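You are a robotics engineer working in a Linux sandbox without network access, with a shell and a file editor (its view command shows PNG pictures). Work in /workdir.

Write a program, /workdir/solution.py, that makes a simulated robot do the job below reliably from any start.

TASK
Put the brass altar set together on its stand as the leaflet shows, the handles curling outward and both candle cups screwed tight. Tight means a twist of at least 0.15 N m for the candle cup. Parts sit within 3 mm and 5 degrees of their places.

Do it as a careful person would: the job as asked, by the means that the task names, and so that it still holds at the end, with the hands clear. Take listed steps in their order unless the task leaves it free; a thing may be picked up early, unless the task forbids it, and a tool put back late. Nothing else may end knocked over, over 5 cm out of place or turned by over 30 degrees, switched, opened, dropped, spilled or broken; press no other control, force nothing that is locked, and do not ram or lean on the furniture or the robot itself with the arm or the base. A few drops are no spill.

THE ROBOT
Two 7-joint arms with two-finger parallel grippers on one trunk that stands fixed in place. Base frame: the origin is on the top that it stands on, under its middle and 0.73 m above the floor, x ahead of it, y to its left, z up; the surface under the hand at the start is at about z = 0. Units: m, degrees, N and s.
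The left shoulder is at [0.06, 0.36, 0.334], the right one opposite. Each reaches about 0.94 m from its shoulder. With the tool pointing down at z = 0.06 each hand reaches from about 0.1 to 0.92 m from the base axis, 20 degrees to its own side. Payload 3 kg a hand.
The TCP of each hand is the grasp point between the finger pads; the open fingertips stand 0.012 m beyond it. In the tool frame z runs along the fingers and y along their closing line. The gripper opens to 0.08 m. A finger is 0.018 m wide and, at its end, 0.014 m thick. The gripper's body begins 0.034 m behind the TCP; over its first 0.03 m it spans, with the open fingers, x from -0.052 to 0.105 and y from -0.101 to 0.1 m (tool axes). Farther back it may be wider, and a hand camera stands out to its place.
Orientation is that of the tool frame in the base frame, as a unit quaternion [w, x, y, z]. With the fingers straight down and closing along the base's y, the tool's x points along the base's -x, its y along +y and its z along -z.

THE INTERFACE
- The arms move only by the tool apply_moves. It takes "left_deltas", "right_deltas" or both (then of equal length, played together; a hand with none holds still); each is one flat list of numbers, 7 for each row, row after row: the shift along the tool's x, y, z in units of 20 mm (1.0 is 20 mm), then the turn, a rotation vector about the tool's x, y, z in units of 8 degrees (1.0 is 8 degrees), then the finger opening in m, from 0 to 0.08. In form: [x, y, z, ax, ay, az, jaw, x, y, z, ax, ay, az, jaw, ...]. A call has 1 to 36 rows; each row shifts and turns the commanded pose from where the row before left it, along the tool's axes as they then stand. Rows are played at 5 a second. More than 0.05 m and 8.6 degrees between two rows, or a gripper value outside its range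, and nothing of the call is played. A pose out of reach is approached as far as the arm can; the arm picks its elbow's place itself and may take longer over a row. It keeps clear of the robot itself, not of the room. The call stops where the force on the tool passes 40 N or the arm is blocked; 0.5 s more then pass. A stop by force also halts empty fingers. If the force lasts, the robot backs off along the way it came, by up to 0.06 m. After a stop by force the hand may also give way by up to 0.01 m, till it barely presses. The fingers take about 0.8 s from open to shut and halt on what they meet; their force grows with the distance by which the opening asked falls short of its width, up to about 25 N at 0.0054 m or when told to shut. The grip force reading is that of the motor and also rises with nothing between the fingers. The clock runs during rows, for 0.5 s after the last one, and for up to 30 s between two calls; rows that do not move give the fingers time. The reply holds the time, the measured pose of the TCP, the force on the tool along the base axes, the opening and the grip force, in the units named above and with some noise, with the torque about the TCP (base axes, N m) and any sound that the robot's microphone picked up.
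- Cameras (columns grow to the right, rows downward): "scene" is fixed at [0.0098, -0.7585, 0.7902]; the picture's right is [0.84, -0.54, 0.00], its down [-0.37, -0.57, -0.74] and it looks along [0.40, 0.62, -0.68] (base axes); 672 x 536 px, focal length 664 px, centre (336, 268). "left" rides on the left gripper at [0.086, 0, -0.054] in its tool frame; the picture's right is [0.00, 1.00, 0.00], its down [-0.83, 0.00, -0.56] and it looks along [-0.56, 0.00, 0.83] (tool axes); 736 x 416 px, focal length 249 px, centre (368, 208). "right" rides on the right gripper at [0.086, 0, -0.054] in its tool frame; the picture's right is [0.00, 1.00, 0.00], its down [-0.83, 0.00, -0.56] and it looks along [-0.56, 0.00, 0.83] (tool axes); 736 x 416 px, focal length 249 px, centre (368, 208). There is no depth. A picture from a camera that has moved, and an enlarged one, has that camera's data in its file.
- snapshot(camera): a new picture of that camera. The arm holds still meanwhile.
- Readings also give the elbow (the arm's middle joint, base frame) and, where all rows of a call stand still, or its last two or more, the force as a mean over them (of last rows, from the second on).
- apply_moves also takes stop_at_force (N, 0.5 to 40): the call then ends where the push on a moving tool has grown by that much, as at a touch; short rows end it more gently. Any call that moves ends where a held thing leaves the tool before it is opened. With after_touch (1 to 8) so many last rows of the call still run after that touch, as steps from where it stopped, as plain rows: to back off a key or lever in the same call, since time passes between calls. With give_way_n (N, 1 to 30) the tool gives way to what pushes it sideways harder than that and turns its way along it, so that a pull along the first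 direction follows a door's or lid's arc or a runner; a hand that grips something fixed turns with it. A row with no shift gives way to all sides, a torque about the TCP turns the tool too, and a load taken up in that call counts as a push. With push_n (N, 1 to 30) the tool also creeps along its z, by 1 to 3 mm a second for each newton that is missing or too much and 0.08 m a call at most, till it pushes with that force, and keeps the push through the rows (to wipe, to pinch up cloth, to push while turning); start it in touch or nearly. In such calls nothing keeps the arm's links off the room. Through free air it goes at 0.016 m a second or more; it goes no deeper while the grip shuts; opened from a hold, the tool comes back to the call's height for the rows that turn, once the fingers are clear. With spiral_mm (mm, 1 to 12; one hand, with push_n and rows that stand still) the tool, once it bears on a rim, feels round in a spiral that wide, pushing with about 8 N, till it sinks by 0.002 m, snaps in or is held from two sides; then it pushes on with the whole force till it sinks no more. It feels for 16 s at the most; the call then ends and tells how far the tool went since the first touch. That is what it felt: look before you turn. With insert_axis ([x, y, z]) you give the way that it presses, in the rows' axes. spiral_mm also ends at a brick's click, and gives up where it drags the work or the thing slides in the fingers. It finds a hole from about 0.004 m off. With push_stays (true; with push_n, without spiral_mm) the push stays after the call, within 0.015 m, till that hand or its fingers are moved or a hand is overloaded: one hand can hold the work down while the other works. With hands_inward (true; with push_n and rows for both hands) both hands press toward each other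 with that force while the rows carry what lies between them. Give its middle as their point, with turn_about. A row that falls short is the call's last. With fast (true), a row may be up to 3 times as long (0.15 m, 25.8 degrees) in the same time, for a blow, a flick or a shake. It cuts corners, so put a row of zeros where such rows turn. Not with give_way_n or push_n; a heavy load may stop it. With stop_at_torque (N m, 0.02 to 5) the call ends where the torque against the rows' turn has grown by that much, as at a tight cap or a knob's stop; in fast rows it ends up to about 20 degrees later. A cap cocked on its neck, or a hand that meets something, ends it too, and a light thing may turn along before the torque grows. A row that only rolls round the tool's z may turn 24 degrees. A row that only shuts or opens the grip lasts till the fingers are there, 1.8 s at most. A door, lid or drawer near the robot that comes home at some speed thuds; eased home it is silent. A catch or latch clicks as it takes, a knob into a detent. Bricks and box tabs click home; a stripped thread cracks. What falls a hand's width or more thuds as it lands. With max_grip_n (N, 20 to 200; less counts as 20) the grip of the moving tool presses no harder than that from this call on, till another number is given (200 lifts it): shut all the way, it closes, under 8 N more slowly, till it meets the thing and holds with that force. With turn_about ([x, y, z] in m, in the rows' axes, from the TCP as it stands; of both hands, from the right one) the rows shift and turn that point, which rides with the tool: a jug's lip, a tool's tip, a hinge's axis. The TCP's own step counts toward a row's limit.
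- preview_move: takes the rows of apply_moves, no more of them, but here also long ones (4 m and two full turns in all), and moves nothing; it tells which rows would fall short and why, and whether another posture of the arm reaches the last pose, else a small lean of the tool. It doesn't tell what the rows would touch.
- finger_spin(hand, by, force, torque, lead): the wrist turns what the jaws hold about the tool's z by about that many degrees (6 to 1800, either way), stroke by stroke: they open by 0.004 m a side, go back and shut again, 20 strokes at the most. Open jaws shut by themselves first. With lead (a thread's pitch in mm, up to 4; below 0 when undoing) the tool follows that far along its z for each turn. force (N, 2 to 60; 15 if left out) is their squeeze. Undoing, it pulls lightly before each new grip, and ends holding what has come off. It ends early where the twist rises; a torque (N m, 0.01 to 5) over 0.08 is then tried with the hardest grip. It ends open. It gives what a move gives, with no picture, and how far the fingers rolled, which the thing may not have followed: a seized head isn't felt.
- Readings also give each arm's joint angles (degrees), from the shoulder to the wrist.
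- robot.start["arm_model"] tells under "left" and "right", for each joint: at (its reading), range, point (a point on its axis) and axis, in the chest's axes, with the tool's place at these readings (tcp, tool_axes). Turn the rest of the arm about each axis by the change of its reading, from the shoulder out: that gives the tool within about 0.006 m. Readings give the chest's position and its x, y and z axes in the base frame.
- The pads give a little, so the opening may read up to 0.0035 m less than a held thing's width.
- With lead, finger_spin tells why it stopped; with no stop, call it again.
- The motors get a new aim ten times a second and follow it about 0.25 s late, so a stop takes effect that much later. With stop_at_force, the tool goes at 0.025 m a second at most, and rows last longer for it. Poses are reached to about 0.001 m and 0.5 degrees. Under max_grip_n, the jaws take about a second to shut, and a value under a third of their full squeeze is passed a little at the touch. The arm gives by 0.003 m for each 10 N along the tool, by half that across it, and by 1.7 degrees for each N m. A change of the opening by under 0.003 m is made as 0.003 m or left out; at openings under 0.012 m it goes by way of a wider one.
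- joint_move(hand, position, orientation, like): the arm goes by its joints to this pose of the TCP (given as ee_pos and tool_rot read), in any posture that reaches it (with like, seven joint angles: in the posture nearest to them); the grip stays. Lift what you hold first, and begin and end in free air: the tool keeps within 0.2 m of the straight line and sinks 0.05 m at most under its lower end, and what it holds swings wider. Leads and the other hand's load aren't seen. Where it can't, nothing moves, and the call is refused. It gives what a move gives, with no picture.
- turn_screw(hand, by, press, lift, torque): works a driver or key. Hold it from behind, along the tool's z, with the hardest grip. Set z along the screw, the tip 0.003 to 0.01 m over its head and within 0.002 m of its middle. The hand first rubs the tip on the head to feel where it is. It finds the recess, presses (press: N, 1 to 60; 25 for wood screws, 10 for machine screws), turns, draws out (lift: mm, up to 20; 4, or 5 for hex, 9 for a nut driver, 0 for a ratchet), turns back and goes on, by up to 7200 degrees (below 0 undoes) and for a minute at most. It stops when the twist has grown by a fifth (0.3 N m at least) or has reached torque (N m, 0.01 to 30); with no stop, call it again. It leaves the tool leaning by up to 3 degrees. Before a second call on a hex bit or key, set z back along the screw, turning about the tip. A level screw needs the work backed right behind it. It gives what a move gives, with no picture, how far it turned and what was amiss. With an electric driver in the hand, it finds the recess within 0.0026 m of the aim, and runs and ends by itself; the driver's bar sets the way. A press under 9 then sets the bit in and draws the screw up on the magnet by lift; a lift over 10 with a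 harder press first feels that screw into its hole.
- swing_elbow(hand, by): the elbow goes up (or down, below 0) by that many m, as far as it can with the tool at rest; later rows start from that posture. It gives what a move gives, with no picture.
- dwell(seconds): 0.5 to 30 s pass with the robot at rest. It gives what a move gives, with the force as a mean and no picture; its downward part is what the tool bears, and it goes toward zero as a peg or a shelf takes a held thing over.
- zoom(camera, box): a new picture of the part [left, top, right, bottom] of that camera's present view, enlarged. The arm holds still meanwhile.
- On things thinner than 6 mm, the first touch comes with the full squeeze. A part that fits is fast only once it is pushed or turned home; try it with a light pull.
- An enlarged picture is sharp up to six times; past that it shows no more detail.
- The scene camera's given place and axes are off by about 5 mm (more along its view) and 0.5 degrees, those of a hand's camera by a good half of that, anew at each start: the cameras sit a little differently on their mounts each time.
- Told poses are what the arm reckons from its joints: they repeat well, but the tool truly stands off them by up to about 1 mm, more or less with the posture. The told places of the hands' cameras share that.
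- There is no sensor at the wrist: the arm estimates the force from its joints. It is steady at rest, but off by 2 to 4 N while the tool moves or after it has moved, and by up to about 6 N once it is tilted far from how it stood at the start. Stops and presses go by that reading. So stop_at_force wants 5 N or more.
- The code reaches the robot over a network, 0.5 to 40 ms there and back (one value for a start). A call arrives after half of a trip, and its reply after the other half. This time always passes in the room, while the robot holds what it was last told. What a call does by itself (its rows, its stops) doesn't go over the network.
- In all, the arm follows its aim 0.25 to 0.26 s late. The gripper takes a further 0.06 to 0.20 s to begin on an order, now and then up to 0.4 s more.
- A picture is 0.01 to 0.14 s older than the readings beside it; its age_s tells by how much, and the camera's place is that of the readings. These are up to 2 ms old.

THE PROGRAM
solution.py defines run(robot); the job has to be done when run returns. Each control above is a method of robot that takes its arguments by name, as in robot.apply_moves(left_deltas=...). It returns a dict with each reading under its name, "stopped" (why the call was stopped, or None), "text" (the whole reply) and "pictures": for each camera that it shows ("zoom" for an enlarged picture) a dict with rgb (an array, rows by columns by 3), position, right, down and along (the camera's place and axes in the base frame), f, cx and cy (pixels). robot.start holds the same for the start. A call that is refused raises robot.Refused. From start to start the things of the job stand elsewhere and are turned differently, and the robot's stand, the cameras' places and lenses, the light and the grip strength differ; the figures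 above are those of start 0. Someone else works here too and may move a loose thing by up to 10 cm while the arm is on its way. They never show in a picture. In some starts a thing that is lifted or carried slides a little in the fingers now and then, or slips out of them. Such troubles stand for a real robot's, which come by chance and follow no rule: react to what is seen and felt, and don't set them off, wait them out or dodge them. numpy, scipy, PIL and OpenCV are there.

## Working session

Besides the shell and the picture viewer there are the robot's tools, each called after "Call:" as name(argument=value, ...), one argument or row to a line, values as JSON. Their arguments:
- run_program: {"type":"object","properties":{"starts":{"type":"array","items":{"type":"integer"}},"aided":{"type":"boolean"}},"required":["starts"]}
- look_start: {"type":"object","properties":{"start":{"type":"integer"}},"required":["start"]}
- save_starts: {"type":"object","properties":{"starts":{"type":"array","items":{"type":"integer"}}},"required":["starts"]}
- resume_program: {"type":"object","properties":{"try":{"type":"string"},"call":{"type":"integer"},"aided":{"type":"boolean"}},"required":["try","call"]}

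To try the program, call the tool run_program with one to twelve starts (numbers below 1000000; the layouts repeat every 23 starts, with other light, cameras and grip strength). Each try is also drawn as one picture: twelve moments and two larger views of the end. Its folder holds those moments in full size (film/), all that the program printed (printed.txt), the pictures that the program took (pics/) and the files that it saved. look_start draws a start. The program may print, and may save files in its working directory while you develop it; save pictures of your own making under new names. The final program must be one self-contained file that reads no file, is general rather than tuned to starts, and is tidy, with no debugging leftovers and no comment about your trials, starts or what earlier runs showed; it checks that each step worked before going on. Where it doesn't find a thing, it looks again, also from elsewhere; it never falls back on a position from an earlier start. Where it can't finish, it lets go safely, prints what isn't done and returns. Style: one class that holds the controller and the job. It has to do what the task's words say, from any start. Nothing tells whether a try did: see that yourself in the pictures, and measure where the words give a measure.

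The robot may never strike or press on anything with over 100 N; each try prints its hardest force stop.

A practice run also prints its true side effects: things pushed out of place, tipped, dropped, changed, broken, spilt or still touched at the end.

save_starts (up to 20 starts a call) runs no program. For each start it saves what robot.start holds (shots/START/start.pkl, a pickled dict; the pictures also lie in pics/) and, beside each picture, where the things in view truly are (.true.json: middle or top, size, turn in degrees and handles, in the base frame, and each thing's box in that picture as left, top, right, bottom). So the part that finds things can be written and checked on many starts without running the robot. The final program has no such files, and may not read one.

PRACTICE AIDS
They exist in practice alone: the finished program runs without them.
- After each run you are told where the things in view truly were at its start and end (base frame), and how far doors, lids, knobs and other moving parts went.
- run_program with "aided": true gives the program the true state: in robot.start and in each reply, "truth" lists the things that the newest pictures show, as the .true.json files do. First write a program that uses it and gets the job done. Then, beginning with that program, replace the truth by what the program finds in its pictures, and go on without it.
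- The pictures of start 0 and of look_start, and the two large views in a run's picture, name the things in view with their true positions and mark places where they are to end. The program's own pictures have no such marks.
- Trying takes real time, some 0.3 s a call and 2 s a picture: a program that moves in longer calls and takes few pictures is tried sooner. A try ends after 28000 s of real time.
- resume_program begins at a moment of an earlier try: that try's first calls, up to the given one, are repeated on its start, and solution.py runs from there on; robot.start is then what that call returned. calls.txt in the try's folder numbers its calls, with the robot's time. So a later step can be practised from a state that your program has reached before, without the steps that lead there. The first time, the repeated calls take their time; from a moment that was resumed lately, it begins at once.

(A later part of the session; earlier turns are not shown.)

```bash
cd /workdir && cat src/60_handle.py
```

```text
    # ------------------------------------------------------------ choosing grips

    def stances(self, thing, tools, widths, rise, hands=HANDS):
        """For tool poses at which a part is taken or let go: the opening, and for each hand a cost and a posture.

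        The hand must be free to leave such a pose backward, and upward by the rise. The cost is infinite where it
        is not, and where the hand has failed to get there.
        """
        penalty = np.full(len(tools), np.inf)
        openings = np.zeros(len(tools))
        ways = [tools @ shift(0, 0, share * STANDOFF[2, 3]) for share in (0, 0.33, 0.67, 1)]
        ways += [shift(0, 0, share * rise) @ tools for share in (0.33, 0.67, 1)]
        for slack, extra in ((0.018, 0.0), (0.01, 0.7), (0.006, 2.0)):
            for width in np.unique(widths):
                balls = hand_balls(min(OPEN, width + slack))
                balls[FINGER_BALLS:, 3] += 0.003
                some = np.flatnonzero((widths == width) & (tools[:, 2, 2] < 0.1) & (penalty > extra))
                gap = np.full(len(some), 0.04)
                for way in ways:
                    if len(some):
                        gap = np.minimum(gap, self.gaps(carry(way[some], balls[:, :3]), balls[:, 3], [thing]))
                        some, gap = some[gap > 0.0008], gap[gap > 0.0008]
                cost = extra + 1.5 * np.clip(1 - gap / 0.008, 0, 1) ** 2
                some, cost = some[cost < penalty[some]], cost[cost < penalty[some]]
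                penalty[some], openings[some] = cost, min(OPEN, width + slack)
        found = dict(openings=openings)
        for hand in hands:
            costs, best = np.full(len(tools), np.inf), np.zeros((len(tools), 7))
            found[hand] = costs, best
            wrists = np.linalg.norm(tools[:, :3, 3] - 0.2 * tools[:, :3, 2] - self.arms[hand]["points"][1], axis=1)
            some = np.flatnonzero(np.isfinite(penalty) & (wrists < 0.85))
            index, joints = self.postures(hand, tools[some]) if len(some) else ([], [])
            if not len(index):
                continue
            index = some[index]
            cost = penalty[index]
            for way, weight in ((ways[0], 1.0), (ways[3], 0.25), (ways[-1], 0.25)):
                near, reached = self.solve(hand, way[index], joints, rounds=6)
                gap = self.link_gaps(hand, near, alone=True)
                cost = cost + weight * (self.strain(hand, near) + 2 * np.clip(1 - gap / 0.04, 0, 1))
                cost[~reached | (gap < 0.01)] = np.inf
            order = np.argsort(-cost)
            costs[index[order]], best[index[order]] = cost[order], joints[order]
            for tool in (tool for arm, tool in self.failures if arm == hand):
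                differences = np.linalg.norm((tools - tool)[:, :3], axis=1)
                costs[(differences < (0.2, 0.2, 0.2, 0.015)).all(1)] = np.inf
        return found

    def station(self, thing, pose, rise, wanted, any_heading=False):
        """A place where a part is taken or put down, with the stances of the wanted ones of its grips there."""
        grips = GRIPS[thing["kind"]]
        tools = pose @ grips["tools"]
        tools[~wanted, :3, :3] = np.eye(3)
        return dict(self.stances(thing, tools, grips["widths"], rise), pose=pose, any_heading=any_heading)

    def best_grips(self, kind, start, end):
        """The costs, hands and numbers of the grips that serve best to bring a part from one station to another."""
        grips = GRIPS[kind]
        styles = np.unique(grips["styles"], return_inverse=True)[1]
        ranked = []
        for hand in HANDS:
            after = end[hand][0]
            if end["any_heading"]:
                after = ndimage.minimum(after, styles, np.arange(styles.max() + 1))[styles]
            total = start[hand][0] + after + grips["costs"] + 0.2 * (hand != self.working)
            ranked += [(total[i], hand, i) for i in np.argsort(total)[:3]]
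        return sorted(ranked)

    def free_spots(self, thing, count):
        """Roomy points on the board, away from each other."""
        points = carry(self.board, self.grid((0.035, 0, 0), (0.11, 0.38), 0.02).reshape(-1, 3))
        room = np.full(len(points), 0.12)
        for other in self.others(thing):
            if other["kind"] not in ("board", "furniture", "leaflet", "mast", "stand"):
                local = carry(inverse(other["pose"]), points + 0.01 * Z)
                room = np.minimum(room, outside(other["kind"], local))
        reach = np.min([np.linalg.norm((points - self.arms[hand]["points"][0])[:, :2], axis=1) for hand in HANDS], 0)
        worth = room + 0.3 * np.minimum(reach, 0.4) - 0.03 * np.linalg.norm(points - self.middle(thing), axis=1)
        worth[room < np.linalg.norm(SOLIDS[thing["kind"]]["half"][:2]) + 0.015] = -np.inf
        spots = []
        while len(spots) < count and np.isfinite(worth.max()):
            spots.append(points[worth.argmax()])
            worth[np.linalg.norm(points - spots[-1], axis=1) < 0.07] = -np.inf
        return spots

    def rests(self, thing, tilt, count):
        """Poses in which a part can be left at a tilt on free spots."""
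        kind = thing["kind"]
        roll = -heading(-thing["pose"][2]) if kind == "censer" and lean(thing["pose"]) > 45 else 0
        turns = [turn(Z, angle) @ turn(Y, tilt) @ turn(Z, roll) @ shift(-SOLIDS[kind]["middle"])
                 for angle in (range(0, 360, 45) if tilt else [0])]
        return [shift(spot - lowest(kind, turned) * Z) @ turned for spot in self.free_spots(thing, count)
                for turned in turns]

    def clearing(self, thing):
        """How far a part has to rise to be clear of what is around it."""
        rises = np.array([0.06, 0.09, 0.12])
        gaps = self.gaps(self.skin(thing) + rises[:, None, None] * Z, np.zeros(1), [thing])
        return rises[(gaps > 0.012).argmax()]

    def plan(self, thing, seat):
        """The first leg of the easiest way to bring a part to its seat, with new grips on free spots if need be:
        the station where it is, the pose where that leg ends and the grips to try; or None."""
        kind = thing["kind"]
        grips = GRIPS[kind]
        for rank in (SPARE, WEAK):
            wanted = grips["ranks"] < rank
            stations = [self.station(thing, thing["pose"], self.clearing(thing), wanted)]
            takes = np.isfinite(np.minimum(*(stations[0][hand][0] for hand in HANDS)))
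            if not takes.any():
                continue
            if kind in ROUND:
                wanted = (grips["ranks"] < SPARE) | np.isin(grips["styles"], grips["styles"][takes])
            end = self.station(thing, seat, SEATS[kind][2] + 0.025, wanted, kind in ROUND)
            stages = [(0, 0, 4.5), *((tilt, 3, 20) for tilt in LAYING_TILTS[kind]), (0, 0, np.inf)]
            for tilt, count, enough in stages:
                stations += [self.station(thing, pose, 0.05, wanted, kind in ROUND or not tilt)
                             for pose in self.rests(thing, tilt, count)]
                legs = np.array([[self.best_grips(kind, a, b)[0][0] + 2.5 for b in stations] for a in stations])
                costs = np.array([self.best_grips(kind, a, end)[0][0] for a in stations])
                direct = costs[0]
                for _ in range(2):
                    costs = np.minimum(costs, (legs + costs).min(1))
                self.note("plan", kind, rank, len(stations), "%.1f %.1f" % (direct, costs[0]))
                if costs[0] < enough:
                    after = end if direct <= costs[0] else stations[(legs[0] + costs).argmin()]
                    ranked = self.best_grips(kind, stations[0], after)
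                    return stations[0], after["pose"], [way[1:] for way in ranked if np.isfinite(way[0])]
        return None

    # ------------------------------------------------------------ taking and putting down

    def skin(self, thing):
        pose = self.tool(thing["hand"]) @ thing["grip"] if thing["hand"] else thing["pose"]
        return carry(pose, SOLIDS[thing["kind"]]["skin"])

    def measure(self, thing, views, doubt):
        """The fit of a thing that stands about where it is thought to."""
        found = self.fit(thing["kind"], thing["pose"], self.prepare(views, thing), doubt)
        self.note("measure", thing["kind"], "%.2f" % found["match"], found["count"], (found["pose"] - thing["pose"])[:3, 3] * 1000, "%.1f" % apart(thing["pose"], found["pose"])[1])
        return found

    def measure_grip(self, thing, view):
        """Measures how a part sits in the fingers, also where it has slid or swung; tells whether it has stayed put."""
        views, pivot = self.prepare([view], thing), np.array([0, 0, 0.003])
        found = self.fit(thing["kind"], thing["grip"], views, (0.001, 0.001, 0.001, 0.5, 0.3, 0.5), pivot)
        steps = [np.eye(4)]
        if found["match"] < 0.7:
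            steps += [shift(x, 0, z) for x in (-0.006, 0, 0.006) for z in (-0.006, 0, 0.006, 0.012)]
            steps += [about(pivot, turn(Y, angle)) for angle in (-60, -45, -30, -15, 15, 30, 45, 60)]
        for i, step in enumerate(steps):
            doubt = (0.003, 0.001, 0.003, 2, 8, 2) if i else (0.001, 0.001, 0.001, 1, 3, 1)
            other = self.fit(thing["kind"], step @ thing["grip"], views, doubt, pivot)
            if other["count"] > 35 and other["match"] > max(found["match"] + (0.1 if i else 0.04), 0.65):
                found = other
        self.note("in hand", thing["kind"], "%.2f" % found["match"], found["count"], "foot", (found["pose"] - thing["grip"])[:3, 3] * 1000, Rotation.from_matrix((found["pose"] @ inverse(thing["grip"]))[:3, :3]).as_rotvec(degrees=True), "w", self.width(thing["hand"]))
        distance, angle = apart(thing["grip"], found["pose"])
        if found["match"] < 0.55 or found["count"] < 25:
            return True
        thing["grip"] = found["pose"]
        return distance < 0.006 and angle < 6

    def creep(self, hand, goal, offsets, force):
        """Nears a pose by way of offsets from it, making up for half of each miss; tells why it stopped."""
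        start = self.tool(hand)
        for offset in offsets:
            station = shift(offset) @ goal
            stopped = self.slide(hand, station, stride=0.01, start=start, stop_at_force=force)
            if stopped:
                return stopped
            miss = inverse(station) @ self.tool(hand)
            self.miss = (self.tool(hand) - station)[:3, 3] * 1000
            start = station @ nudge(np.r_[miss[:3, 3], Rotation.from_matrix(miss[:3, :3]).as_rotvec()] / 2)
        return None

    def approach(self, thing, station, ways):
        """Brings open fingers around a part; gives the hand and the number of its grip, or None."""
        for hand, number in ways:
            grip = GRIPS[thing["kind"]]["tools"][number]
            joints = self.solve(hand, (thing["pose"] @ grip @ STANDOFF)[None], [station[hand][1][number]])[0][0]
            if not self.work_with(hand):
                continue
            self.set_jaw(hand, max(station["openings"][number], self.jaw[hand]))
            if self.travel(hand, joints):
                break
            self.failures.append((hand, thing["pose"] @ grip))
        else:
            return None
        self.note("approach", thing["kind"], hand, GRIPS[thing["kind"]]["styles"][number], "open", station["openings"][number], "cost %.1f" % station[hand][0][number])
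        self.set_jaw(hand, OPEN)
        found = self.measure(thing, [self.photo(hand, self.skin(thing))], (0.002, 0.002, 0.001, 0.7, 0.7, 2))
        if found["count"] > 25 and found["match"] < 0.45 or self.audit([self.photo(hand)]):
            return None
        if found["count"] > 25:
            thing["pose"] = found["pose"] if lean(thing["pose"]) else self.upright(thing, found["pose"])
        self.set_jaw(hand, station["openings"][number])
        goal = thing["pose"] @ grip
        stopped = self.creep(hand, goal, STANDOFF[2, 3] * goal[:3, 2] * np.array([[0.45], [0.2], [0]]), 10)
        self.note("at grip", stopped, (inverse(goal) @ self.tool(hand))[:3, 3] * 1000)
        if apart(goal, self.tool(hand))[0] > 0.003:
            self.failures.append((hand, goal))
            self.slide(hand, goal @ STANDOFF, stride=0.012)
            return None
        return hand, number

    def upright(self, thing, pose):
        """A pose with the place and the heading of the given one, and no lean."""
        middle = SOLIDS[thing["kind"]]["middle"]
        return shift(carry(pose, middle[None])[0]) @ turn(Z, heading(pose[:3, 0])) @ shift(-middle)

    def grasp(self, thing, station, ways):
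        """Shuts the fingers on a part; gives the opening to let go with, or None."""
        chosen = self.approach(thing, station, ways)
        if chosen is None:
            return None
        hand, number = chosen
        width = GRIPS[thing["kind"]]["widths"][number]
        if not max(width - 0.007, 0.002) < self.set_jaw(hand, 0) < width + 0.003:
            self.show(hand, "wrong width")
            self.set_jaw(hand, station["openings"][number])
            self.slide(hand, self.tool(hand) @ STANDOFF, stride=0.012)
            return None
        thing.update(hand=hand, grip=inverse(self.tool(hand)) @ thing["pose"], width=self.width(hand), holder=None)
        self.load[hand] = thing
        return station["openings"][number]

    def take(self, thing, station, ways):
        """Grips a part and lifts it; tells whether it is held well. One that slides is put back at once."""
        rise = self.clearing(thing)
        if self.grasp(thing, station, ways) is None:
            return False
        hand = thing["hand"]
        self.slide(hand, shift(0, 0, rise) @ self.tool(hand), stride=0.01)
        self.show(hand, "lifted")
        if self.holds_well(hand):
            self.measure_grip(thing, self.photo(hand, self.skin(thing)))
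        elif self.holds(hand):
            self.lower(thing)
        return self.holds(hand)

    def slideways(self, thing):
        """The ways (as rows of moves) in which a part can slide over what it lies on, with their costs."""
        middle, skin = self.middle(thing), self.skin(thing) + 0.004 * Z
        low, high = TABLE if skin[:, 2].min() < BOARD else FELT
        found = []
        for distance, bearing, angle in product((0.04, 0.07, 0.1), range(0, 360, 30), (0, -40, 40, -80, 80)):
            way = np.array([shift(share * distance * turn(Z, bearing)[:3, 0]) @ about(middle, turn(Z, share ** 2 * angle))
                            for share in np.linspace(0, 1, 7)])
            gaps = self.gaps(carry(way, skin), np.zeros(1), [thing])
            places = carry(inverse(self.board) @ way, middle[None])[:, 0, :2]
            margins = np.minimum(np.minimum(places - low, high - places).min(1), 0.08)
            if gaps.min() > min(gaps[0], 0.003) - 0.0005 and margins.min() > margins[0] - 0.001:
                found.append((10 * distance + abs(angle) / 60 - 25 * margins[-1], way))
        return sorted(found, key=lambda entry: entry[0])

    def pull_clear(self, thing):
        """Slides a part that can't be lifted as it lies to where it can; tells whether there was a way to try."""
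        kind, pose = thing["kind"], thing["pose"]
        ranks = GRIPS[kind]["ranks"]
        here = self.station(thing, pose, 0, ranks <= WEAK)
        free = np.isfinite(np.minimum(*(here[hand][0] for hand in HANDS)))
        options = []
        for cost, way in self.slideways(thing)[:60] if free.any() else ():
            there = self.station(thing, way[-1] @ pose, 0.06, ranks < SPARE)
            cost += self.best_grips(kind, there, there)[0][0]
            if np.isfinite(cost):
                stations = [self.station(thing, move @ pose, 0, free) for move in way[2::2]]
                worst = {hand: [np.max([station[hand][0] for station in stations], 0)] for hand in HANDS}
                ranked = [entry for entry in self.best_grips(kind, here, {**there, **worst}) if np.isfinite(entry[0])]
                options += [(cost + ranked[0][0], way, ranked)] if ranked else []
            if len(options) > 5:
                break
        if not options:
            return False
        _, way, ranked = min(options, key=lambda option: option[0])
        self.note("pull", kind, len(options), (carry(way[-1], self.middle(thing)[None])[0] - self.middle(thing)) * 1000, "%.0f" % heading(way[-1][:3, 0]))
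        opening = self.grasp(thing, here, [entry[1:] for entry in ranked])
        if opening is not None:
            hand = thing["hand"]
            stations = way @ self.tool(hand)
            for start, goal in zip(stations, stations[1:]):
                if self.slide(hand, goal, stride=0.005, start=start, stop_at_force=18) or not self.holds(hand):
                    break
            self.show(hand, "pulled %s" % ((self.tool(hand) - stations[-1])[:3, 3] * 1000))
            if self.holds(hand):
                self.let_go(thing, opening)
        return True

    def holds(self, hand):
        """Tells whether the hand still has its part; one that has slipped out is forgotten."""
        if self.load[hand] is not None and self.width(hand) < 0.002:
            self.note("LOST", self.load[hand]["kind"])
            self.forget(self.load[hand])
            self.load[hand] = None
        return self.load[hand] is not None

    def holds_well(self, hand):
        """Tells whether the hand still has its part by about the place where it took it."""
        return self.holds(hand) and abs(self.width(hand) - self.load[hand]["width"]) < 0.005

    def carry_to(self, thing, goal, rise, any_heading):
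        """Brings a held part over its place; gives the place as it is headed there and the opening to let go with."""
        hand = thing["hand"]
        aligned = heading(inverse(thing["grip"])[:3, 1]) - 90
        goals = np.array([goal @ turn(Z, angle - aligned) for angle in FINE] if any_heading else [goal])
        tools = goals @ inverse(thing["grip"])
        found = self.stances(thing, tools, np.full(len(tools), self.width(hand) + 0.002), rise, [hand])
        costs, joints = found[hand]
        costs = costs + np.abs(joints - self.joints(hand)).sum(1) / 600
        self.note("carry", "%.1f" % costs.min())
        for i in np.argsort(costs)[:min(4, np.isfinite(costs).sum())]:
            above = self.solve(hand, (shift(0, 0, rise) @ tools[i])[None], [joints[i]])[0][0]
            arrived = self.holds_well(hand) and self.travel(hand, above)
            if not self.holds_well(hand):
                break
            if arrived:
                return goals[i], found["openings"][i]
            self.failures.append((hand, tools[i]))
        return None, None

    def let_go(self, thing, opening):
        hand = thing["hand"]
        thing.update(pose=self.tool(hand) @ thing["grip"], hand=None, grip=None)
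        self.load[hand] = None
        self.set_jaw(hand, opening)
        self.slide(hand, self.tool(hand) @ STANDOFF, stride=0.012)

    def set_down(self, thing, pose):
        """Leaves a held part in a pose on the board; tells whether it did."""
        hand = thing["hand"]
        for _ in range(3):
            goal, opening = self.carry_to(thing, pose, 0.05, thing["kind"] in ROUND or not lean(pose))
            if goal is None:
                return False
            if self.measure_grip(thing, self.photo(hand, self.skin(thing))):
                tool = goal @ inverse(thing["grip"])
                self.creep(hand, tool, np.outer((0.008, -0.004), Z), 7)
                self.show(hand, "set down %s" % ((self.tool(hand) - tool)[:3, 3] * 1000))
                if self.holds(hand):
                    self.let_go(thing, opening)
                    return True
        return False

    def lower(self, thing):
        """Lowers a held part straight down till it or the hand is on the board, and lets go."""
        hand = thing["hand"]
        balls = hand_balls(self.width(hand))
        height = (carry(self.tool(hand), balls[:, :3])[:, 2] - balls[:, 3]).min() - BOARD - 0.002
        self.slide(hand, shift(0, 0, -height) @ self.tool(hand), stride=0.005, stop_at_force=6)
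        self.show(hand, "lowered")
        if self.holds(hand):
            self.let_go(thing, min(OPEN, max(self.width(hand), thing["width"]) + 0.015))
            thing.update(pose=shift(0, 0, BOARD - lowest(thing["kind"], thing["pose"])) @ thing["pose"], doubtful=True)

    def over_felt(self, thing):
        """Brings a held part over a free spot of the board; tells whether it is there."""
        hand = thing["hand"]
        over = self.tool(hand)
        goals = [shift(spot - over[:3, 3] + (0, 0, height)) @ over for spot in self.free_spots(thing, 4)
                 for height in (0.15, 0.22)]
        return bool(goals) and self.reach(hand, goals) is not None and self.holds(hand)

    def put_aside(self, thing, first=()):
        """Leaves a held part on the board: as planned, else as it can, else as it hangs."""
        hand = thing["hand"]
        poses = [*first, *(pose for tilt in LAYING_TILTS[thing["kind"]] for pose in self.rests(thing, tilt, 4))]
        if not any(self.holds_well(hand) and self.set_down(thing, pose) for pose in poses) and self.holds(hand):
            self.over_felt(thing)
            if self.holds(hand):
                self.lower(thing)
```

```bash
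cd /workdir && cat src/70_job.py src/99_run.py
```

```text
    # ------------------------------------------------------------ the job

    def seated(self, kind, side):
        """The part of a kind that sits in the middle or on that side, or None; the stand itself is there too."""
        return next((thing for thing in self.things if thing["kind"] == kind and
                     (thing["side"] in (0, side) or kind == "stand")), None)

    def seat(self, kind, side):
        """The pose in which a part belongs."""
        base, height = SEATS[kind][:2]
        place = turn(Z, 90 - 90 * side) @ shift(0, EAR_Y, 0) if kind == "handle" else shift(0, side * ROD_Y, 0)
        return self.seated(base, side)["pose"] @ place @ shift(0, 0, height)

    def take_aim(self, thing, side):
        """Measures a held part and its seat in one picture; tells whether both are about where they were."""
        seat = self.seat(thing["kind"], side)
        marks = [self.seated(kind, side) for kind in SEATS[thing["kind"]][3]]
        points = self.skin(marks[0])
        points = points[np.linalg.norm((points - seat[:3, 3])[:, :2], axis=1) < (0.1 if side else 0.2)]
        view = self.photo(thing["hand"], np.r_[self.skin(thing), points])
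        if not self.measure_grip(thing, view):
            return False
        unseen = True
        for mark in marks:
            found = self.measure(mark, [view], (0.002, 0.002, 0.001, 0.1, 0.1, 0.5))
            if found["count"] > 40 and found["match"] > 0.55:
                pose = self.upright(mark, found["pose"])
                self.move_stand(pose @ inverse(mark["pose"]) if mark is self.stand else shift((pose - mark["pose"])[:3, 3]))
                mark["pose"] = pose
                return True
            unseen &= found["count"] <= 40
        if not unseen:
            self.relocate_stand()
        return unseen

    def push_home(self, thing, goal):
        """Lowers a held part into its seat, feeling round for the way in if it lands on a rim; tells whether it sits."""
        hand, depth = thing["hand"], SEATS[thing["kind"]][2]
        tool = goal @ inverse(thing["grip"])
        self.creep(hand, tool, np.outer(depth + np.array([0.015, 0.008, 0.003]), Z), 10)
        height, felt = self.tool(hand)[2, 3] - tool[2, 3], False
        for _ in range(7):
            start, before = self.tool(hand), height
            end, stride = (0.006, 0.004) if height > 0.015 else (-0.007, 0.0025)
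            stopped = self.slide(hand, shift(0, 0, end - height) @ start, stride=stride, stop_at_force=10)
            height = self.tool(hand)[2, 3] - tool[2, 3]
            self.show(hand, "pressed %s miss %s" % (((self.tool(hand) - tool)[:3, 3] * 1000).round(1), self.miss.round(1)))
            if not self.holds(hand) or height < 0.0025:
                return self.holds(hand) and bool(stopped)
            if before - height < 0.001:
                if felt or height > depth + 0.006:
                    break
                self.play(hand, [np.zeros(6)] * 3, push_n=9, spiral_mm=2.5, insert_axis=(-start[2, :3]).tolist())
                self.show(hand, "spiral %s %s" % ((self.tool(hand) - tool)[:3, 3] * 1000, self.state["text"].split("]]")[-1].replace("\n", " ")))
                height, felt = self.tool(hand)[2, 3] - tool[2, 3], True
                if height < 0.0025:
                    return self.holds(hand)
        return False

    def put_on(self, thing, side):
        """Sets a held part on its seat and lets go; tells whether it did."""
        hand, kind = thing["hand"], thing["kind"]
        rise = SEATS[kind][2] + 0.025
        for _ in range(4):
            seat = self.seat(kind, side)
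            goal, opening = self.carry_to(thing, seat, rise, kind in ROUND)
            if goal is None:
                return False
            if not self.take_aim(thing, side):
                continue
            goal = self.seat(kind, side) @ inverse(seat) @ goal
            if self.push_home(thing, goal):
                self.let_go(thing, opening)
                return True
            above = (goal @ inverse(thing["grip"]) - self.tool(hand))[2, 3] + rise
            self.slide(hand, shift(0, 0, above) @ self.tool(hand), stride=0.01)
            if not self.holds(hand):
                return False
            if self.over_felt(thing):
                self.measure_grip(thing, self.photo(hand, self.skin(thing)))
        return False

    def check_seat(self, thing, side):
        """Looks whether a part that was felt to sit is in its place, askew there or gone, and notes which."""
        kind, hand = thing["kind"], self.working
        seat = self.seat(kind, side)
        released = thing["pose"]
        thing.update(pose=seat, side=side)

        def in_place(pose):
            offset = (pose - seat)[:3, 3]
            return (np.linalg.norm(offset[:2]) < 0.004 and abs(offset[2]) < 0.0025
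                    and (lean(pose) if kind in ROUND else apart(pose, seat)[1]) < 5)

        found = self.measure(thing, [self.photo(hand, self.skin(thing))], (0.0015, 0.0015, 0.001, 1, 1, 2))
        if found["count"] < 60 or found["match"] < 0.65 or not in_place(found["pose"]):
            views = self.close_views(self.middle(thing), 0.07, (35, 45, 45), [hand])
            found = self.measure(thing, views, (0.0015, 0.0015, 0.001, 1, 1, 2))
            for view in views:
                view["blind"] = self.blind(view, self.others(thing))
            thing["doubtful"] = True
            self.tried = []
            rise = shift(0, 0, min(SEATS[kind][2], 0.015) / 2)
            askew = max((self.trial(kind, pose, views) for pose in (released, rise @ seat, rise @ rise @ seat)),
                        key=lambda other: other["match"])
            filled, seen, _ = self.filling(kind, seat, views)
            thing["doubtful"] = False
            self.note("askew?", "%.2f" % askew["match"], (askew["pose"] - seat)[:3, 3] * 1000, "lean %.1f" % lean(askew["pose"]), "fill %.2f" % (filled / seen))
            if askew["match"] > max(0.55, found["match"] + 0.15) and not in_place(askew["pose"]):
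                thing.update(pose=askew["pose"], side=None)
            elif found["match"] < 0.45 and filled < 0.55 * seen - 1e-6:
                self.forget(thing)
                return False
        if thing["side"] is not None and found["match"] > 0.6 and in_place(found["pose"]):
            thing["pose"] = self.upright(thing, found["pose"])
        self.note("seat", kind, thing["side"], (thing["pose"] - seat)[:3, 3] * 1000, "lean %.1f" % lean(found["pose"]))
        return thing["side"] is not None

    def fit_part(self, kind, side):
        """Brings a part of this kind to its seat; tells whether it sits there."""
        self.failures = []
        for _ in range(12):
            if self.seated(kind, side):
                return True
            self.settle_doubts()
            if self.missing() != self.lost or not self.loose(kind):
                self.search()
            seat = self.seat(kind, side)
            candidates = sorted(self.loose(kind), key=lambda thing: np.linalg.norm(self.middle(thing) - seat[:3, 3]))
            if not candidates:
                return False
            thing = self.inspect(candidates[0])
            if thing is None or thing["kind"] != kind or self.audit([self.photo(self.working)]):
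                continue
            way = self.plan(thing, seat)
            if way is None:
                if self.pull_clear(thing):
                    continue
                return False
            station, pose, grips = way
            if not self.take(thing, station, grips):
                continue
            hand = thing["hand"]
            if pose is seat and self.put_on(thing, side):
                self.check_seat(thing, side)
            elif self.holds(hand):
                self.put_aside(thing, [] if pose is seat else [pose])
        return self.seated(kind, side) is not None

    def spin(self, hand, degrees):
        """Turns a cup with the fingers till it is tight or has turned so far; tells whether it came tight."""
        while abs(degrees) > 10:
            reply = self.call("finger_spin", hand=hand, by=float(np.clip(degrees, -1800, 1800)), force=15, torque=TWIST,
                              lead=float(np.copysign(PITCH, degrees)))
            self.show(hand, "spun %s " % reply.get("fingers rolled") + reply["text"].split("]]")[-1].replace("\n", " "))
            if reply["stopped"]:
                return "torque asked for" in reply["stopped"]
            degrees -= np.copysign(max(abs(reply.get("fingers rolled", degrees)), 90), degrees)
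            if degrees * reply.get("fingers rolled", 0) < 0:
                break
        return False

    def tighten(self, side):
        """Screws down the cup that stands on a rod; tells whether it is home and tight."""
        cup = self.seated("cup", side)
        home = self.stand["pose"] @ shift(0, side * ROD_Y, CUP_HOME)
        cocked = False
        for _ in range(3):
            station = self.station(cup, cup["pose"], 0.05, GRIPS["cup"]["styles"] == 0)
            ways = [way[1:] for way in self.best_grips("cup", station, station) if np.isfinite(way[0])]
            chosen = self.approach(cup, station, ways)
            if chosen is None:
                if self.check_seat(cup, side):
                    continue
                return False
            hand, number = chosen
            if cocked:
                self.spin(hand, -400)
            tight = self.spin(hand, 2800)
            self.set_jaw(hand, station["openings"][number])
            self.slide(hand, self.tool(hand) @ STANDOFF, stride=0.012)
            cup["pose"] = shift(0, 0, 0.0015) @ home
            views = self.close_views(self.middle(cup), 0.04, (20, 25), [hand])
            found = self.measure(cup, views, (0.002, 0.002, 0.003, 2, 2, 2))
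            high = found["match"] > 0.6 and found["pose"][2, 3] > home[2, 3] + 0.002
            if tight and not high:
                cup["pose"] = home
                return True
            cocked = tight
        return False

    def assemble(self, steps):
        """Works through the steps in their order, taking each off the list once it is done."""
        if not self.survey():
            return
        while steps:
            kind, side = steps[0]
            self.note("=======", kind, side)
            if not any(self.fit_part(kind, side) and (kind != "cup" or self.tighten(side)) for _ in range(2)):
                return
            steps.pop(0)

    def run(self):
        steps = [(kind, side) for kind, count in PARTS.items() for side in ((0,) if count == 1 else (1, -1))]
        try:
            self.assemble(steps)
        except self.robot.Refused as refusal:
            print("A move was refused:", refusal)
        for hand in HANDS:
            if self.holds(hand):
                self.put_aside(self.load[hand])
        for hand in HANDS:
            self.work_with(hand)
        names = [{1: "left ", 0: "", -1: "right "}[side] + kind for kind, side in steps]
        print("Not done: " + ", ".join(names) if names else "The altar set is assembled.")


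def run(robot):
    AltarSet(robot).run()
```

```bash
cd /workdir && cat src/30_arm.py
```

```text
class AltarSet:
    """The controller of the two arms and the job that they do."""

    def __init__(self, robot):
        self.robot = robot
        self.state = robot.start
        self.jaw = {hand: OPEN for hand in HANDS}
        self.offsets = {hand: [] for hand in HANDS}
        self.mount = {hand: MOUNT.copy() for hand in HANDS}
        self.load = {hand: None for hand in HANDS}
        self.rng = np.random.default_rng(0)
        self.things, self.lost, self.failures = [], [], []
        self.board = self.leaflet = self.stand = None
        self.working = None
        self.arms = {}
        for hand in HANDS:
            model = robot.start["arm_model"][hand]
            chest = np.array(robot.start["chest position"])
            tool = shift(chest + model["tcp"])
            tool[:3, :3] = Rotation.from_matrix(np.transpose(model["tool_axes"])).as_matrix()
            self.arms[hand] = dict(at=np.array(model["at"]), limits=np.array(model["range"]).T, tool=tool,
                                   points=chest + model["point"], axes=unit(model["axis"]))

    def add(self, kind, pose):
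        """Notes a thing. While a hand holds it, its grip is its pose in that hand's tool frame; once it sits on
        the stand, its side is 1 for the left, -1 for the right or 0."""
        thing = dict(kind=kind, pose=pose, hand=None, grip=None, side=None, holder=None, doubtful=False)
        self.things.append(thing)
        if kind in HOLDERS and lean(pose) < 15 and pose[2, 3] < 2 * BOARD:
            thing["holder"] = self.add(HOLDERS[kind], pose)
        return thing

    def forget(self, thing):
        self.things = self.others(thing, thing["holder"])

    def others(self, *things):
        return [other for other in self.things if not any(other is thing for thing in things)]

    @staticmethod
    def middle(thing):
        return carry(thing["pose"], SOLIDS[thing["kind"]]["middle"][None])[0]

    # ------------------------------------------------------------ kinematics

    def forward(self, hand, joints):
        """Tool poses, joint points and joint axes for a stack of postures."""
        arm = self.arms[hand]
        angles = np.radians(np.atleast_2d(joints) - arm["at"])
        pose = np.tile(np.eye(4), (len(angles), 1, 1))
        link = pose.copy()
        points, axes = np.zeros((2, len(angles), 7, 3))
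        for i, (point, axis) in enumerate(zip(arm["points"], arm["axes"])):
            points[:, i] = pose[:, :3, :3] @ point + pose[:, :3, 3]
            axes[:, i] = pose[:, :3, :3] @ axis
            cross = np.cross(np.eye(3), axis)
            angle = angles[:, i, None, None]
            link[:, :3, :3] = np.eye(3) + np.sin(angle) * cross + (1 - np.cos(angle)) * (cross @ cross)
            link[:, :3, 3] = point - link[:, :3, :3] @ point
            pose = pose @ link
        return pose @ arm["tool"], points, axes

    def solve(self, hand, goals, joints, relax=0.0, rounds=30, swing=0.0):
        """Postures near the given ones that reach the goals, and which of them do.

        Relaxing draws the joints away from their limits and the elbow toward a swing.
        """
        low, high = self.arms[hand]["limits"]
        joints = np.array(joints, float)
        for i in range(rounds + 1):
            tool, points, axes = self.forward(hand, joints)
            spin = Rotation.from_matrix(goals[:, :3, :3] @ np.swapaxes(tool[:, :3, :3], 1, 2)).as_rotvec()
            error = np.c_[goals[:, :3, 3] - tool[:, :3, 3], 0.3 * spin]
            if i == rounds:
                return joints, np.linalg.norm(error, axis=1) < 5e-4
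            across = np.concatenate([np.cross(axes, tool[:, None, :3, 3] - points), 0.3 * axes], 2)
            jacobian = np.swapaxes(across, 1, 2)
            wish = np.zeros_like(joints)
            if relax and i < rounds - 6:
                wish = np.clip(low + 30 - joints, 0, 30) - np.clip(joints - high + 30, 0, 30)
                wish[:, 2] -= 0.25 * (joints[:, 2] - swing)
                wish[:, 4] -= 0.1 * (joints[:, 4] + swing)
                wish = np.radians(relax * wish)
            rest = error - (jacobian @ wish[..., None])[..., 0]
            step = wish + (across @ np.linalg.solve(jacobian @ across + 2e-4 * np.eye(6), rest[..., None]))[..., 0]
            step /= np.maximum(1, np.abs(step).max(1, keepdims=True) / 0.45)
            joints = np.clip(joints + np.degrees(step), low + 2, high - 2)

    def strain(self, hand, joints):
        """How awkward postures are: near a limit, folded, stretched or with the elbow far to the side."""
        low, high = self.arms[hand]["limits"]
        room = np.minimum(joints - low, high - joints)
        cost = (np.clip(1 - room / 25, 0, 1) ** 2).sum(-1) * 3 + np.clip((45 - joints[..., 3]) / 20, 0, 5) ** 2
        cost += (joints[..., 2] / 100) ** 2 + (joints[..., 4] / 150) ** 2
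        return np.where(room.min(-1) < 5, np.inf, cost)

    def postures(self, hand, goals):
        """Several postures for each goal, with the number of the goal that each belongs to."""
        arm = self.arms[hand]
        low, high = arm["limits"]
        offset = goals[:, :3, 3] - 0.2 * goals[:, :3, 2] - arm["points"][0]
        bearing = np.degrees(np.arctan2(offset[:, 1], offset[:, 0])) * arm["axes"][0, 2]
        seeds = np.array([(0, 0, 0, 135, 0, 45, 0), (45, 10, -45, 135, 60, 60, 0), (-45, 10, 45, 135, -60, 60, 0),
                          (45, 10, -45, 135, -60, 60, 0), (-45, 10, 45, 135, 60, 60, 0),
                          (50, 45, -60, 110, 50, 60, 0), (-50, 45, 60, 110, -50, 60, 0)], float)
        swing = np.tile((0, 0, 0, 0, 0, -60, 60), len(goals))
        index = np.repeat(np.arange(len(goals)), len(seeds))
        joints = np.tile(seeds, (len(goals), 1))
        joints[:, 0] += bearing[index]
        for _ in range(2):
            tool, _, axes = self.forward(hand, joints)
            rest = np.swapaxes(tool[:, :3, :3], 1, 2) @ goals[index, :3, :3]
            roll = np.degrees(np.arctan2(rest[:, 1, 0] - rest[:, 0, 1], rest[:, 0, 0] + rest[:, 1, 1]))
            start = (low[6] + high[6]) / 2 - 180
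            joints[:, 6] = (joints[:, 6] + roll * np.sign((axes[:, 6] * tool[:, :3, 2]).sum(1)) - start) % 360 + start
            joints, reached = self.solve(hand, goals[index], joints, relax=0.5, rounds=16, swing=swing)
        keep = reached & np.isfinite(self.strain(hand, joints))
        return index[keep], joints[keep]

    # ------------------------------------------------------------ clearance

    def arm_balls(self, hand, joints):
        """Centres and radii of balls that fill the arm from the shoulder to the wrist, and the tool poses."""
        tool, points, axes = self.forward(hand, joints)
        shoulder, upper, elbow, wrist = (points[:, i] for i in (1, 2, 3, 5))
        forearm = axes[:, 4] * ((wrist - elbow) * axes[:, 4]).sum(1, keepdims=True)
        balls = [(shoulder + t * (upper - shoulder), 0.07) for t in (0, 0.3, 0.6, 0.85)]
        balls += [(elbow + s * axes[:, 3], 0.065) for s in (-0.055, 0.055)]
        balls += [(wrist - t * forearm, 0.062) for t in (0.8, 0.6)]
        balls += [(wrist - 0.35 * forearm + s * axes[:, 5], 0.045) for s in (-0.06, 0.06)]
        balls += [(wrist + s * axes[:, 5], 0.06) for s in (-0.075, 0, 0.075)]
        return np.stack([b[0] for b in balls], 1), np.array([b[1] for b in balls]), tool

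    def gaps(self, centres, radii, without=()):
        """The least gap, up to 0.04, between each set of balls and the table with the things on it."""
        flat = centres.reshape(-1, 3)
        sizes = np.broadcast_to(radii, centres.shape[:-1]).ravel()
        gap = np.minimum(flat[:, 2] - sizes, 0.04)
        low, high = flat.min(0) - sizes.max() - 0.04, flat.max(0) + sizes.max() + 0.04
        for thing in self.others(*without):
            pose, solid = thing["pose"], SOLIDS[thing["kind"]]
            middle, extent = self.middle(thing), np.abs(pose[:3, :3]) @ solid["half"]
            if thing["hand"] or (middle - extent > high).any() or (middle + extent < low).any():
                continue
            local = (flat - pose[:3, 3]) @ pose[:3, :3]
            near = np.flatnonzero((np.abs(local - solid["middle"]) - solid["half"]).max(1) - sizes < gap)
            if len(near):
                gap[near] = np.minimum(gap[near], outside(thing["kind"], local[near]) - sizes[near])
        return gap.reshape(centres.shape[:-1]).min(-1)

    def link_gaps(self, hand, joints, alone=False):
        """The least gap between the arm and the room, itself, both columns and, unless alone, the other arm."""
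        centres, radii, tool = self.arm_balls(hand, joints)
        gap = self.gaps(centres[:, 2:], radii[2:])
        own = hand_balls(OPEN)
        own = own[(own[:, 3] > 0.015) | (np.arange(len(own)) % 7 == 0)]
        ends = np.concatenate([centres[:, 8:], carry(tool, own[:, :3])], 1)
        end_radii = np.r_[radii[8:], own[:, 3]]
        other = HANDS[hand == "left"]
        mine, my_radii = np.concatenate([centres[:, 4:8], ends], 1), np.r_[radii[4:8], end_radii]
        for arm, balls, sizes, shoulder in ((hand, ends, end_radii, 0.1), (other, mine, my_radii, 0.15)):
            offset = balls - self.arms[arm]["points"][1]
            gap = np.minimum(gap, (np.linalg.norm(offset, axis=-1) - sizes).min(1) - shoulder)
            offset[..., 2] = np.maximum(offset[..., 2], 0)
            gap = np.minimum(gap, (np.linalg.norm(offset, axis=-1) - sizes).min(1) - 0.098)
        upper = np.linalg.norm(ends[:, 5:, None] - centres[:, None, 1:4], axis=-1).min(2) - end_radii[5:] - 0.065
        gap = np.minimum(gap, upper.min(1))
        if alone:
            return gap
        theirs, their_radii, their_tool = self.arm_balls(other, self.joints(other))
        theirs = np.r_[theirs[0], carry(their_tool[0], np.array([(0, 0, -0.05), (0, 0, -0.17)]))]
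        their_radii = np.r_[their_radii, 0.125, 0.1] + 0.015
        between = np.linalg.norm(mine[:, :, None] - theirs, axis=-1) - their_radii - my_radii[:, None]
        return np.minimum(gap, between.min((1, 2)))

    def free_gaps(self, hand, joints):
        """The least gap of the whole arm, the hand and what it holds."""
        balls = hand_balls(self.jaw[hand])
        if self.load[hand] is not None:
            skin = carry(self.load[hand]["grip"], SOLIDS[self.load[hand]["kind"]]["skin"])
            balls = np.r_[balls, np.c_[skin, np.zeros(len(skin))]]
        tool = self.forward(hand, joints)[0]
        return np.minimum(self.gaps(carry(tool, balls[:, :3]), balls[:, 3]), self.link_gaps(hand, joints))

    # ------------------------------------------------------------ moving

    def call(self, control, **arguments):
        reply = getattr(self.robot, control)(**arguments)
        if "left_ee_pos" in reply:
            self.state = reply
        return reply

    def joints(self, hand):
        return np.array(self.state[hand + "_joint angles"])

    def width(self, hand):
        return self.state[hand + "_grip_width"]

    def force(self, hand):
        return np.array(self.state[hand + "_force"])

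    def tool(self, hand):
        pose = shift(self.state[hand + "_ee_pos"])
        pose[:3, :3] = Rotation.from_quat(np.roll(self.state[hand + "_tool_rot"], -1)).as_matrix()
        return pose

    def play(self, hand, rows, **options):
        """Plays rows of (shift, rotation vector in radians) in the tool's axes; tells why they stopped."""
        for first in range(0, len(rows), 36):
            flat = [float(v) for row in rows[first:first + 36]
                    for v in (*(row[:3] / 0.02), *(np.degrees(row[3:]) / 8), self.jaw[hand])]
            stopped = self.call("apply_moves", **{hand + "_deltas": flat}, **options)["stopped"]
            if stopped:
                return stopped
        return None

    def slide(self, hand, goal, stride=0.02, start=None, rest=0, **options):
        """Moves the tool along a straight line."""
        move = inverse(self.tool(hand) if start is None else start) @ goal
        spin = Rotation.from_matrix(move[:3, :3]).as_rotvec()
        count = int(max(np.linalg.norm(move[:3, 3]) / stride, np.linalg.norm(spin) / 0.11)) + 1
        rows = [np.r_[Rotation.from_rotvec(-spin * i / count).apply(move[:3, 3]), spin] / count for i in range(count)]
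        return self.play(hand, rows + [np.zeros(6)] * rest, **options)

    def set_jaw(self, hand, opening, **options):
        self.jaw[hand] = float(np.clip(opening, 0, OPEN))
        self.play(hand, [np.zeros(6)], **options)
        return self.width(hand)

    def route(self, hand, goal):
        """Postures that lead from the present one to the goal with nothing in the way, or None."""
        start = self.joints(hand)
        ends = self.free_gaps(hand, np.array([start, goal]))

        def clear(*stations):
            path = np.concatenate([np.linspace(a, b, int(np.abs(b - a).max() / 2.5) + 2)
                                   for a, b in zip(stations, stations[1:])])
            need = np.full(len(path), 0.025)
            for end, gap in zip((start, goal), ends):
                need = np.minimum(need, min(gap, 0.025) - 0.003 + 0.0012 * np.abs(path - end).max(1))
            return all((self.free_gaps(hand, path[i::4]) >= need[i::4]).all() for i in range(min(4, len(path))))

        if clear(start, goal):
            return [goal]
        low, high = self.arms[hand]["limits"]
        pair = np.array([start, goal])
        for rise in (0.05, 0.1, 0.17, 0.25):
            above, reached = self.solve(hand, shift(0, 0, rise) @ self.forward(hand, pair)[0], pair, relax=0.2)
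            for stations in ([above[0]], [above[1]], list(above)):
                if reached.all() and clear(start, *stations, goal):
                    return stations + [goal]
        for attempt in range(120):
            via = np.where(self.rng.random(7) < 0.5, pair.mean(0), pair[self.rng.integers(2)])
            via = np.clip(via + self.rng.normal(0, 10 + attempt / 4, 7) - (0, 15, 0, 15, 0, 0, 0), low + 8, high - 8)
            if self.free_gaps(hand, via)[0] > 0.03 and clear(start, via, goal):
                return [via, goal]
        return None

    def travel(self, hand, goal):
        """Takes the arm to a posture through free air; tells whether it got there."""
        stations = self.route(hand, goal)
        if stations is None:
            return False
        for station in stations:
            start = self.joints(hand)
            count = int((np.abs(station - start) / (35, 30, 35, 30, 45, 45, 90)).max()) + 1
            for joints in np.linspace(start, station, count + 1)[1:]:
                pose = self.forward(hand, joints)[0][0]
                try:
                    reply = self.call("joint_move", hand=hand, position=pose[:3, 3].tolist(),
                                      orientation=np.roll(Rotation.from_matrix(pose[:3, :3]).as_quat(), 1).tolist(),
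                                      like=joints.tolist())
                except self.robot.Refused as refusal:
                    self.note("travel refused:", refusal)
                    return False
                if reply["stopped"]:
                    self.note("travel stopped:", reply["stopped"])
                    return False
        return True

    def reach(self, hand, goals, costs=None, margin=0.02):
        """Goes to the easiest of some tool poses in free air; gives its number or None."""
        goals = np.array(goals)
        index, joints = self.postures(hand, goals)
        if not len(index):
            return None
        cost = self.strain(hand, joints) + np.abs(joints - self.joints(hand)).sum(1) / 300
        cost += 0 if costs is None else np.asarray(costs)[index]
        cost[self.free_gaps(hand, joints) < margin] = np.inf
        for i in np.argsort(cost)[:4]:
            if np.isfinite(cost[i]) and self.travel(hand, joints[i]):
                return index[i]
        return None

    def work_with(self, hand):
        """Parks the other arm; tells whether it is out of the way."""
        other = HANDS[hand == "left"]
        side = 1 if other == "left" else -1
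        rests = [shift(0.27, side * 0.62, height) @ turn(Z, side * 50) @ DOWN for height in (0.5, 0.56)]
        if min(apart(self.tool(other), rest)[0] for rest in rests) > 0.02 and self.reach(other, rests, (0, 1)) is None:
            return False
        self.working = hand
        return True
```

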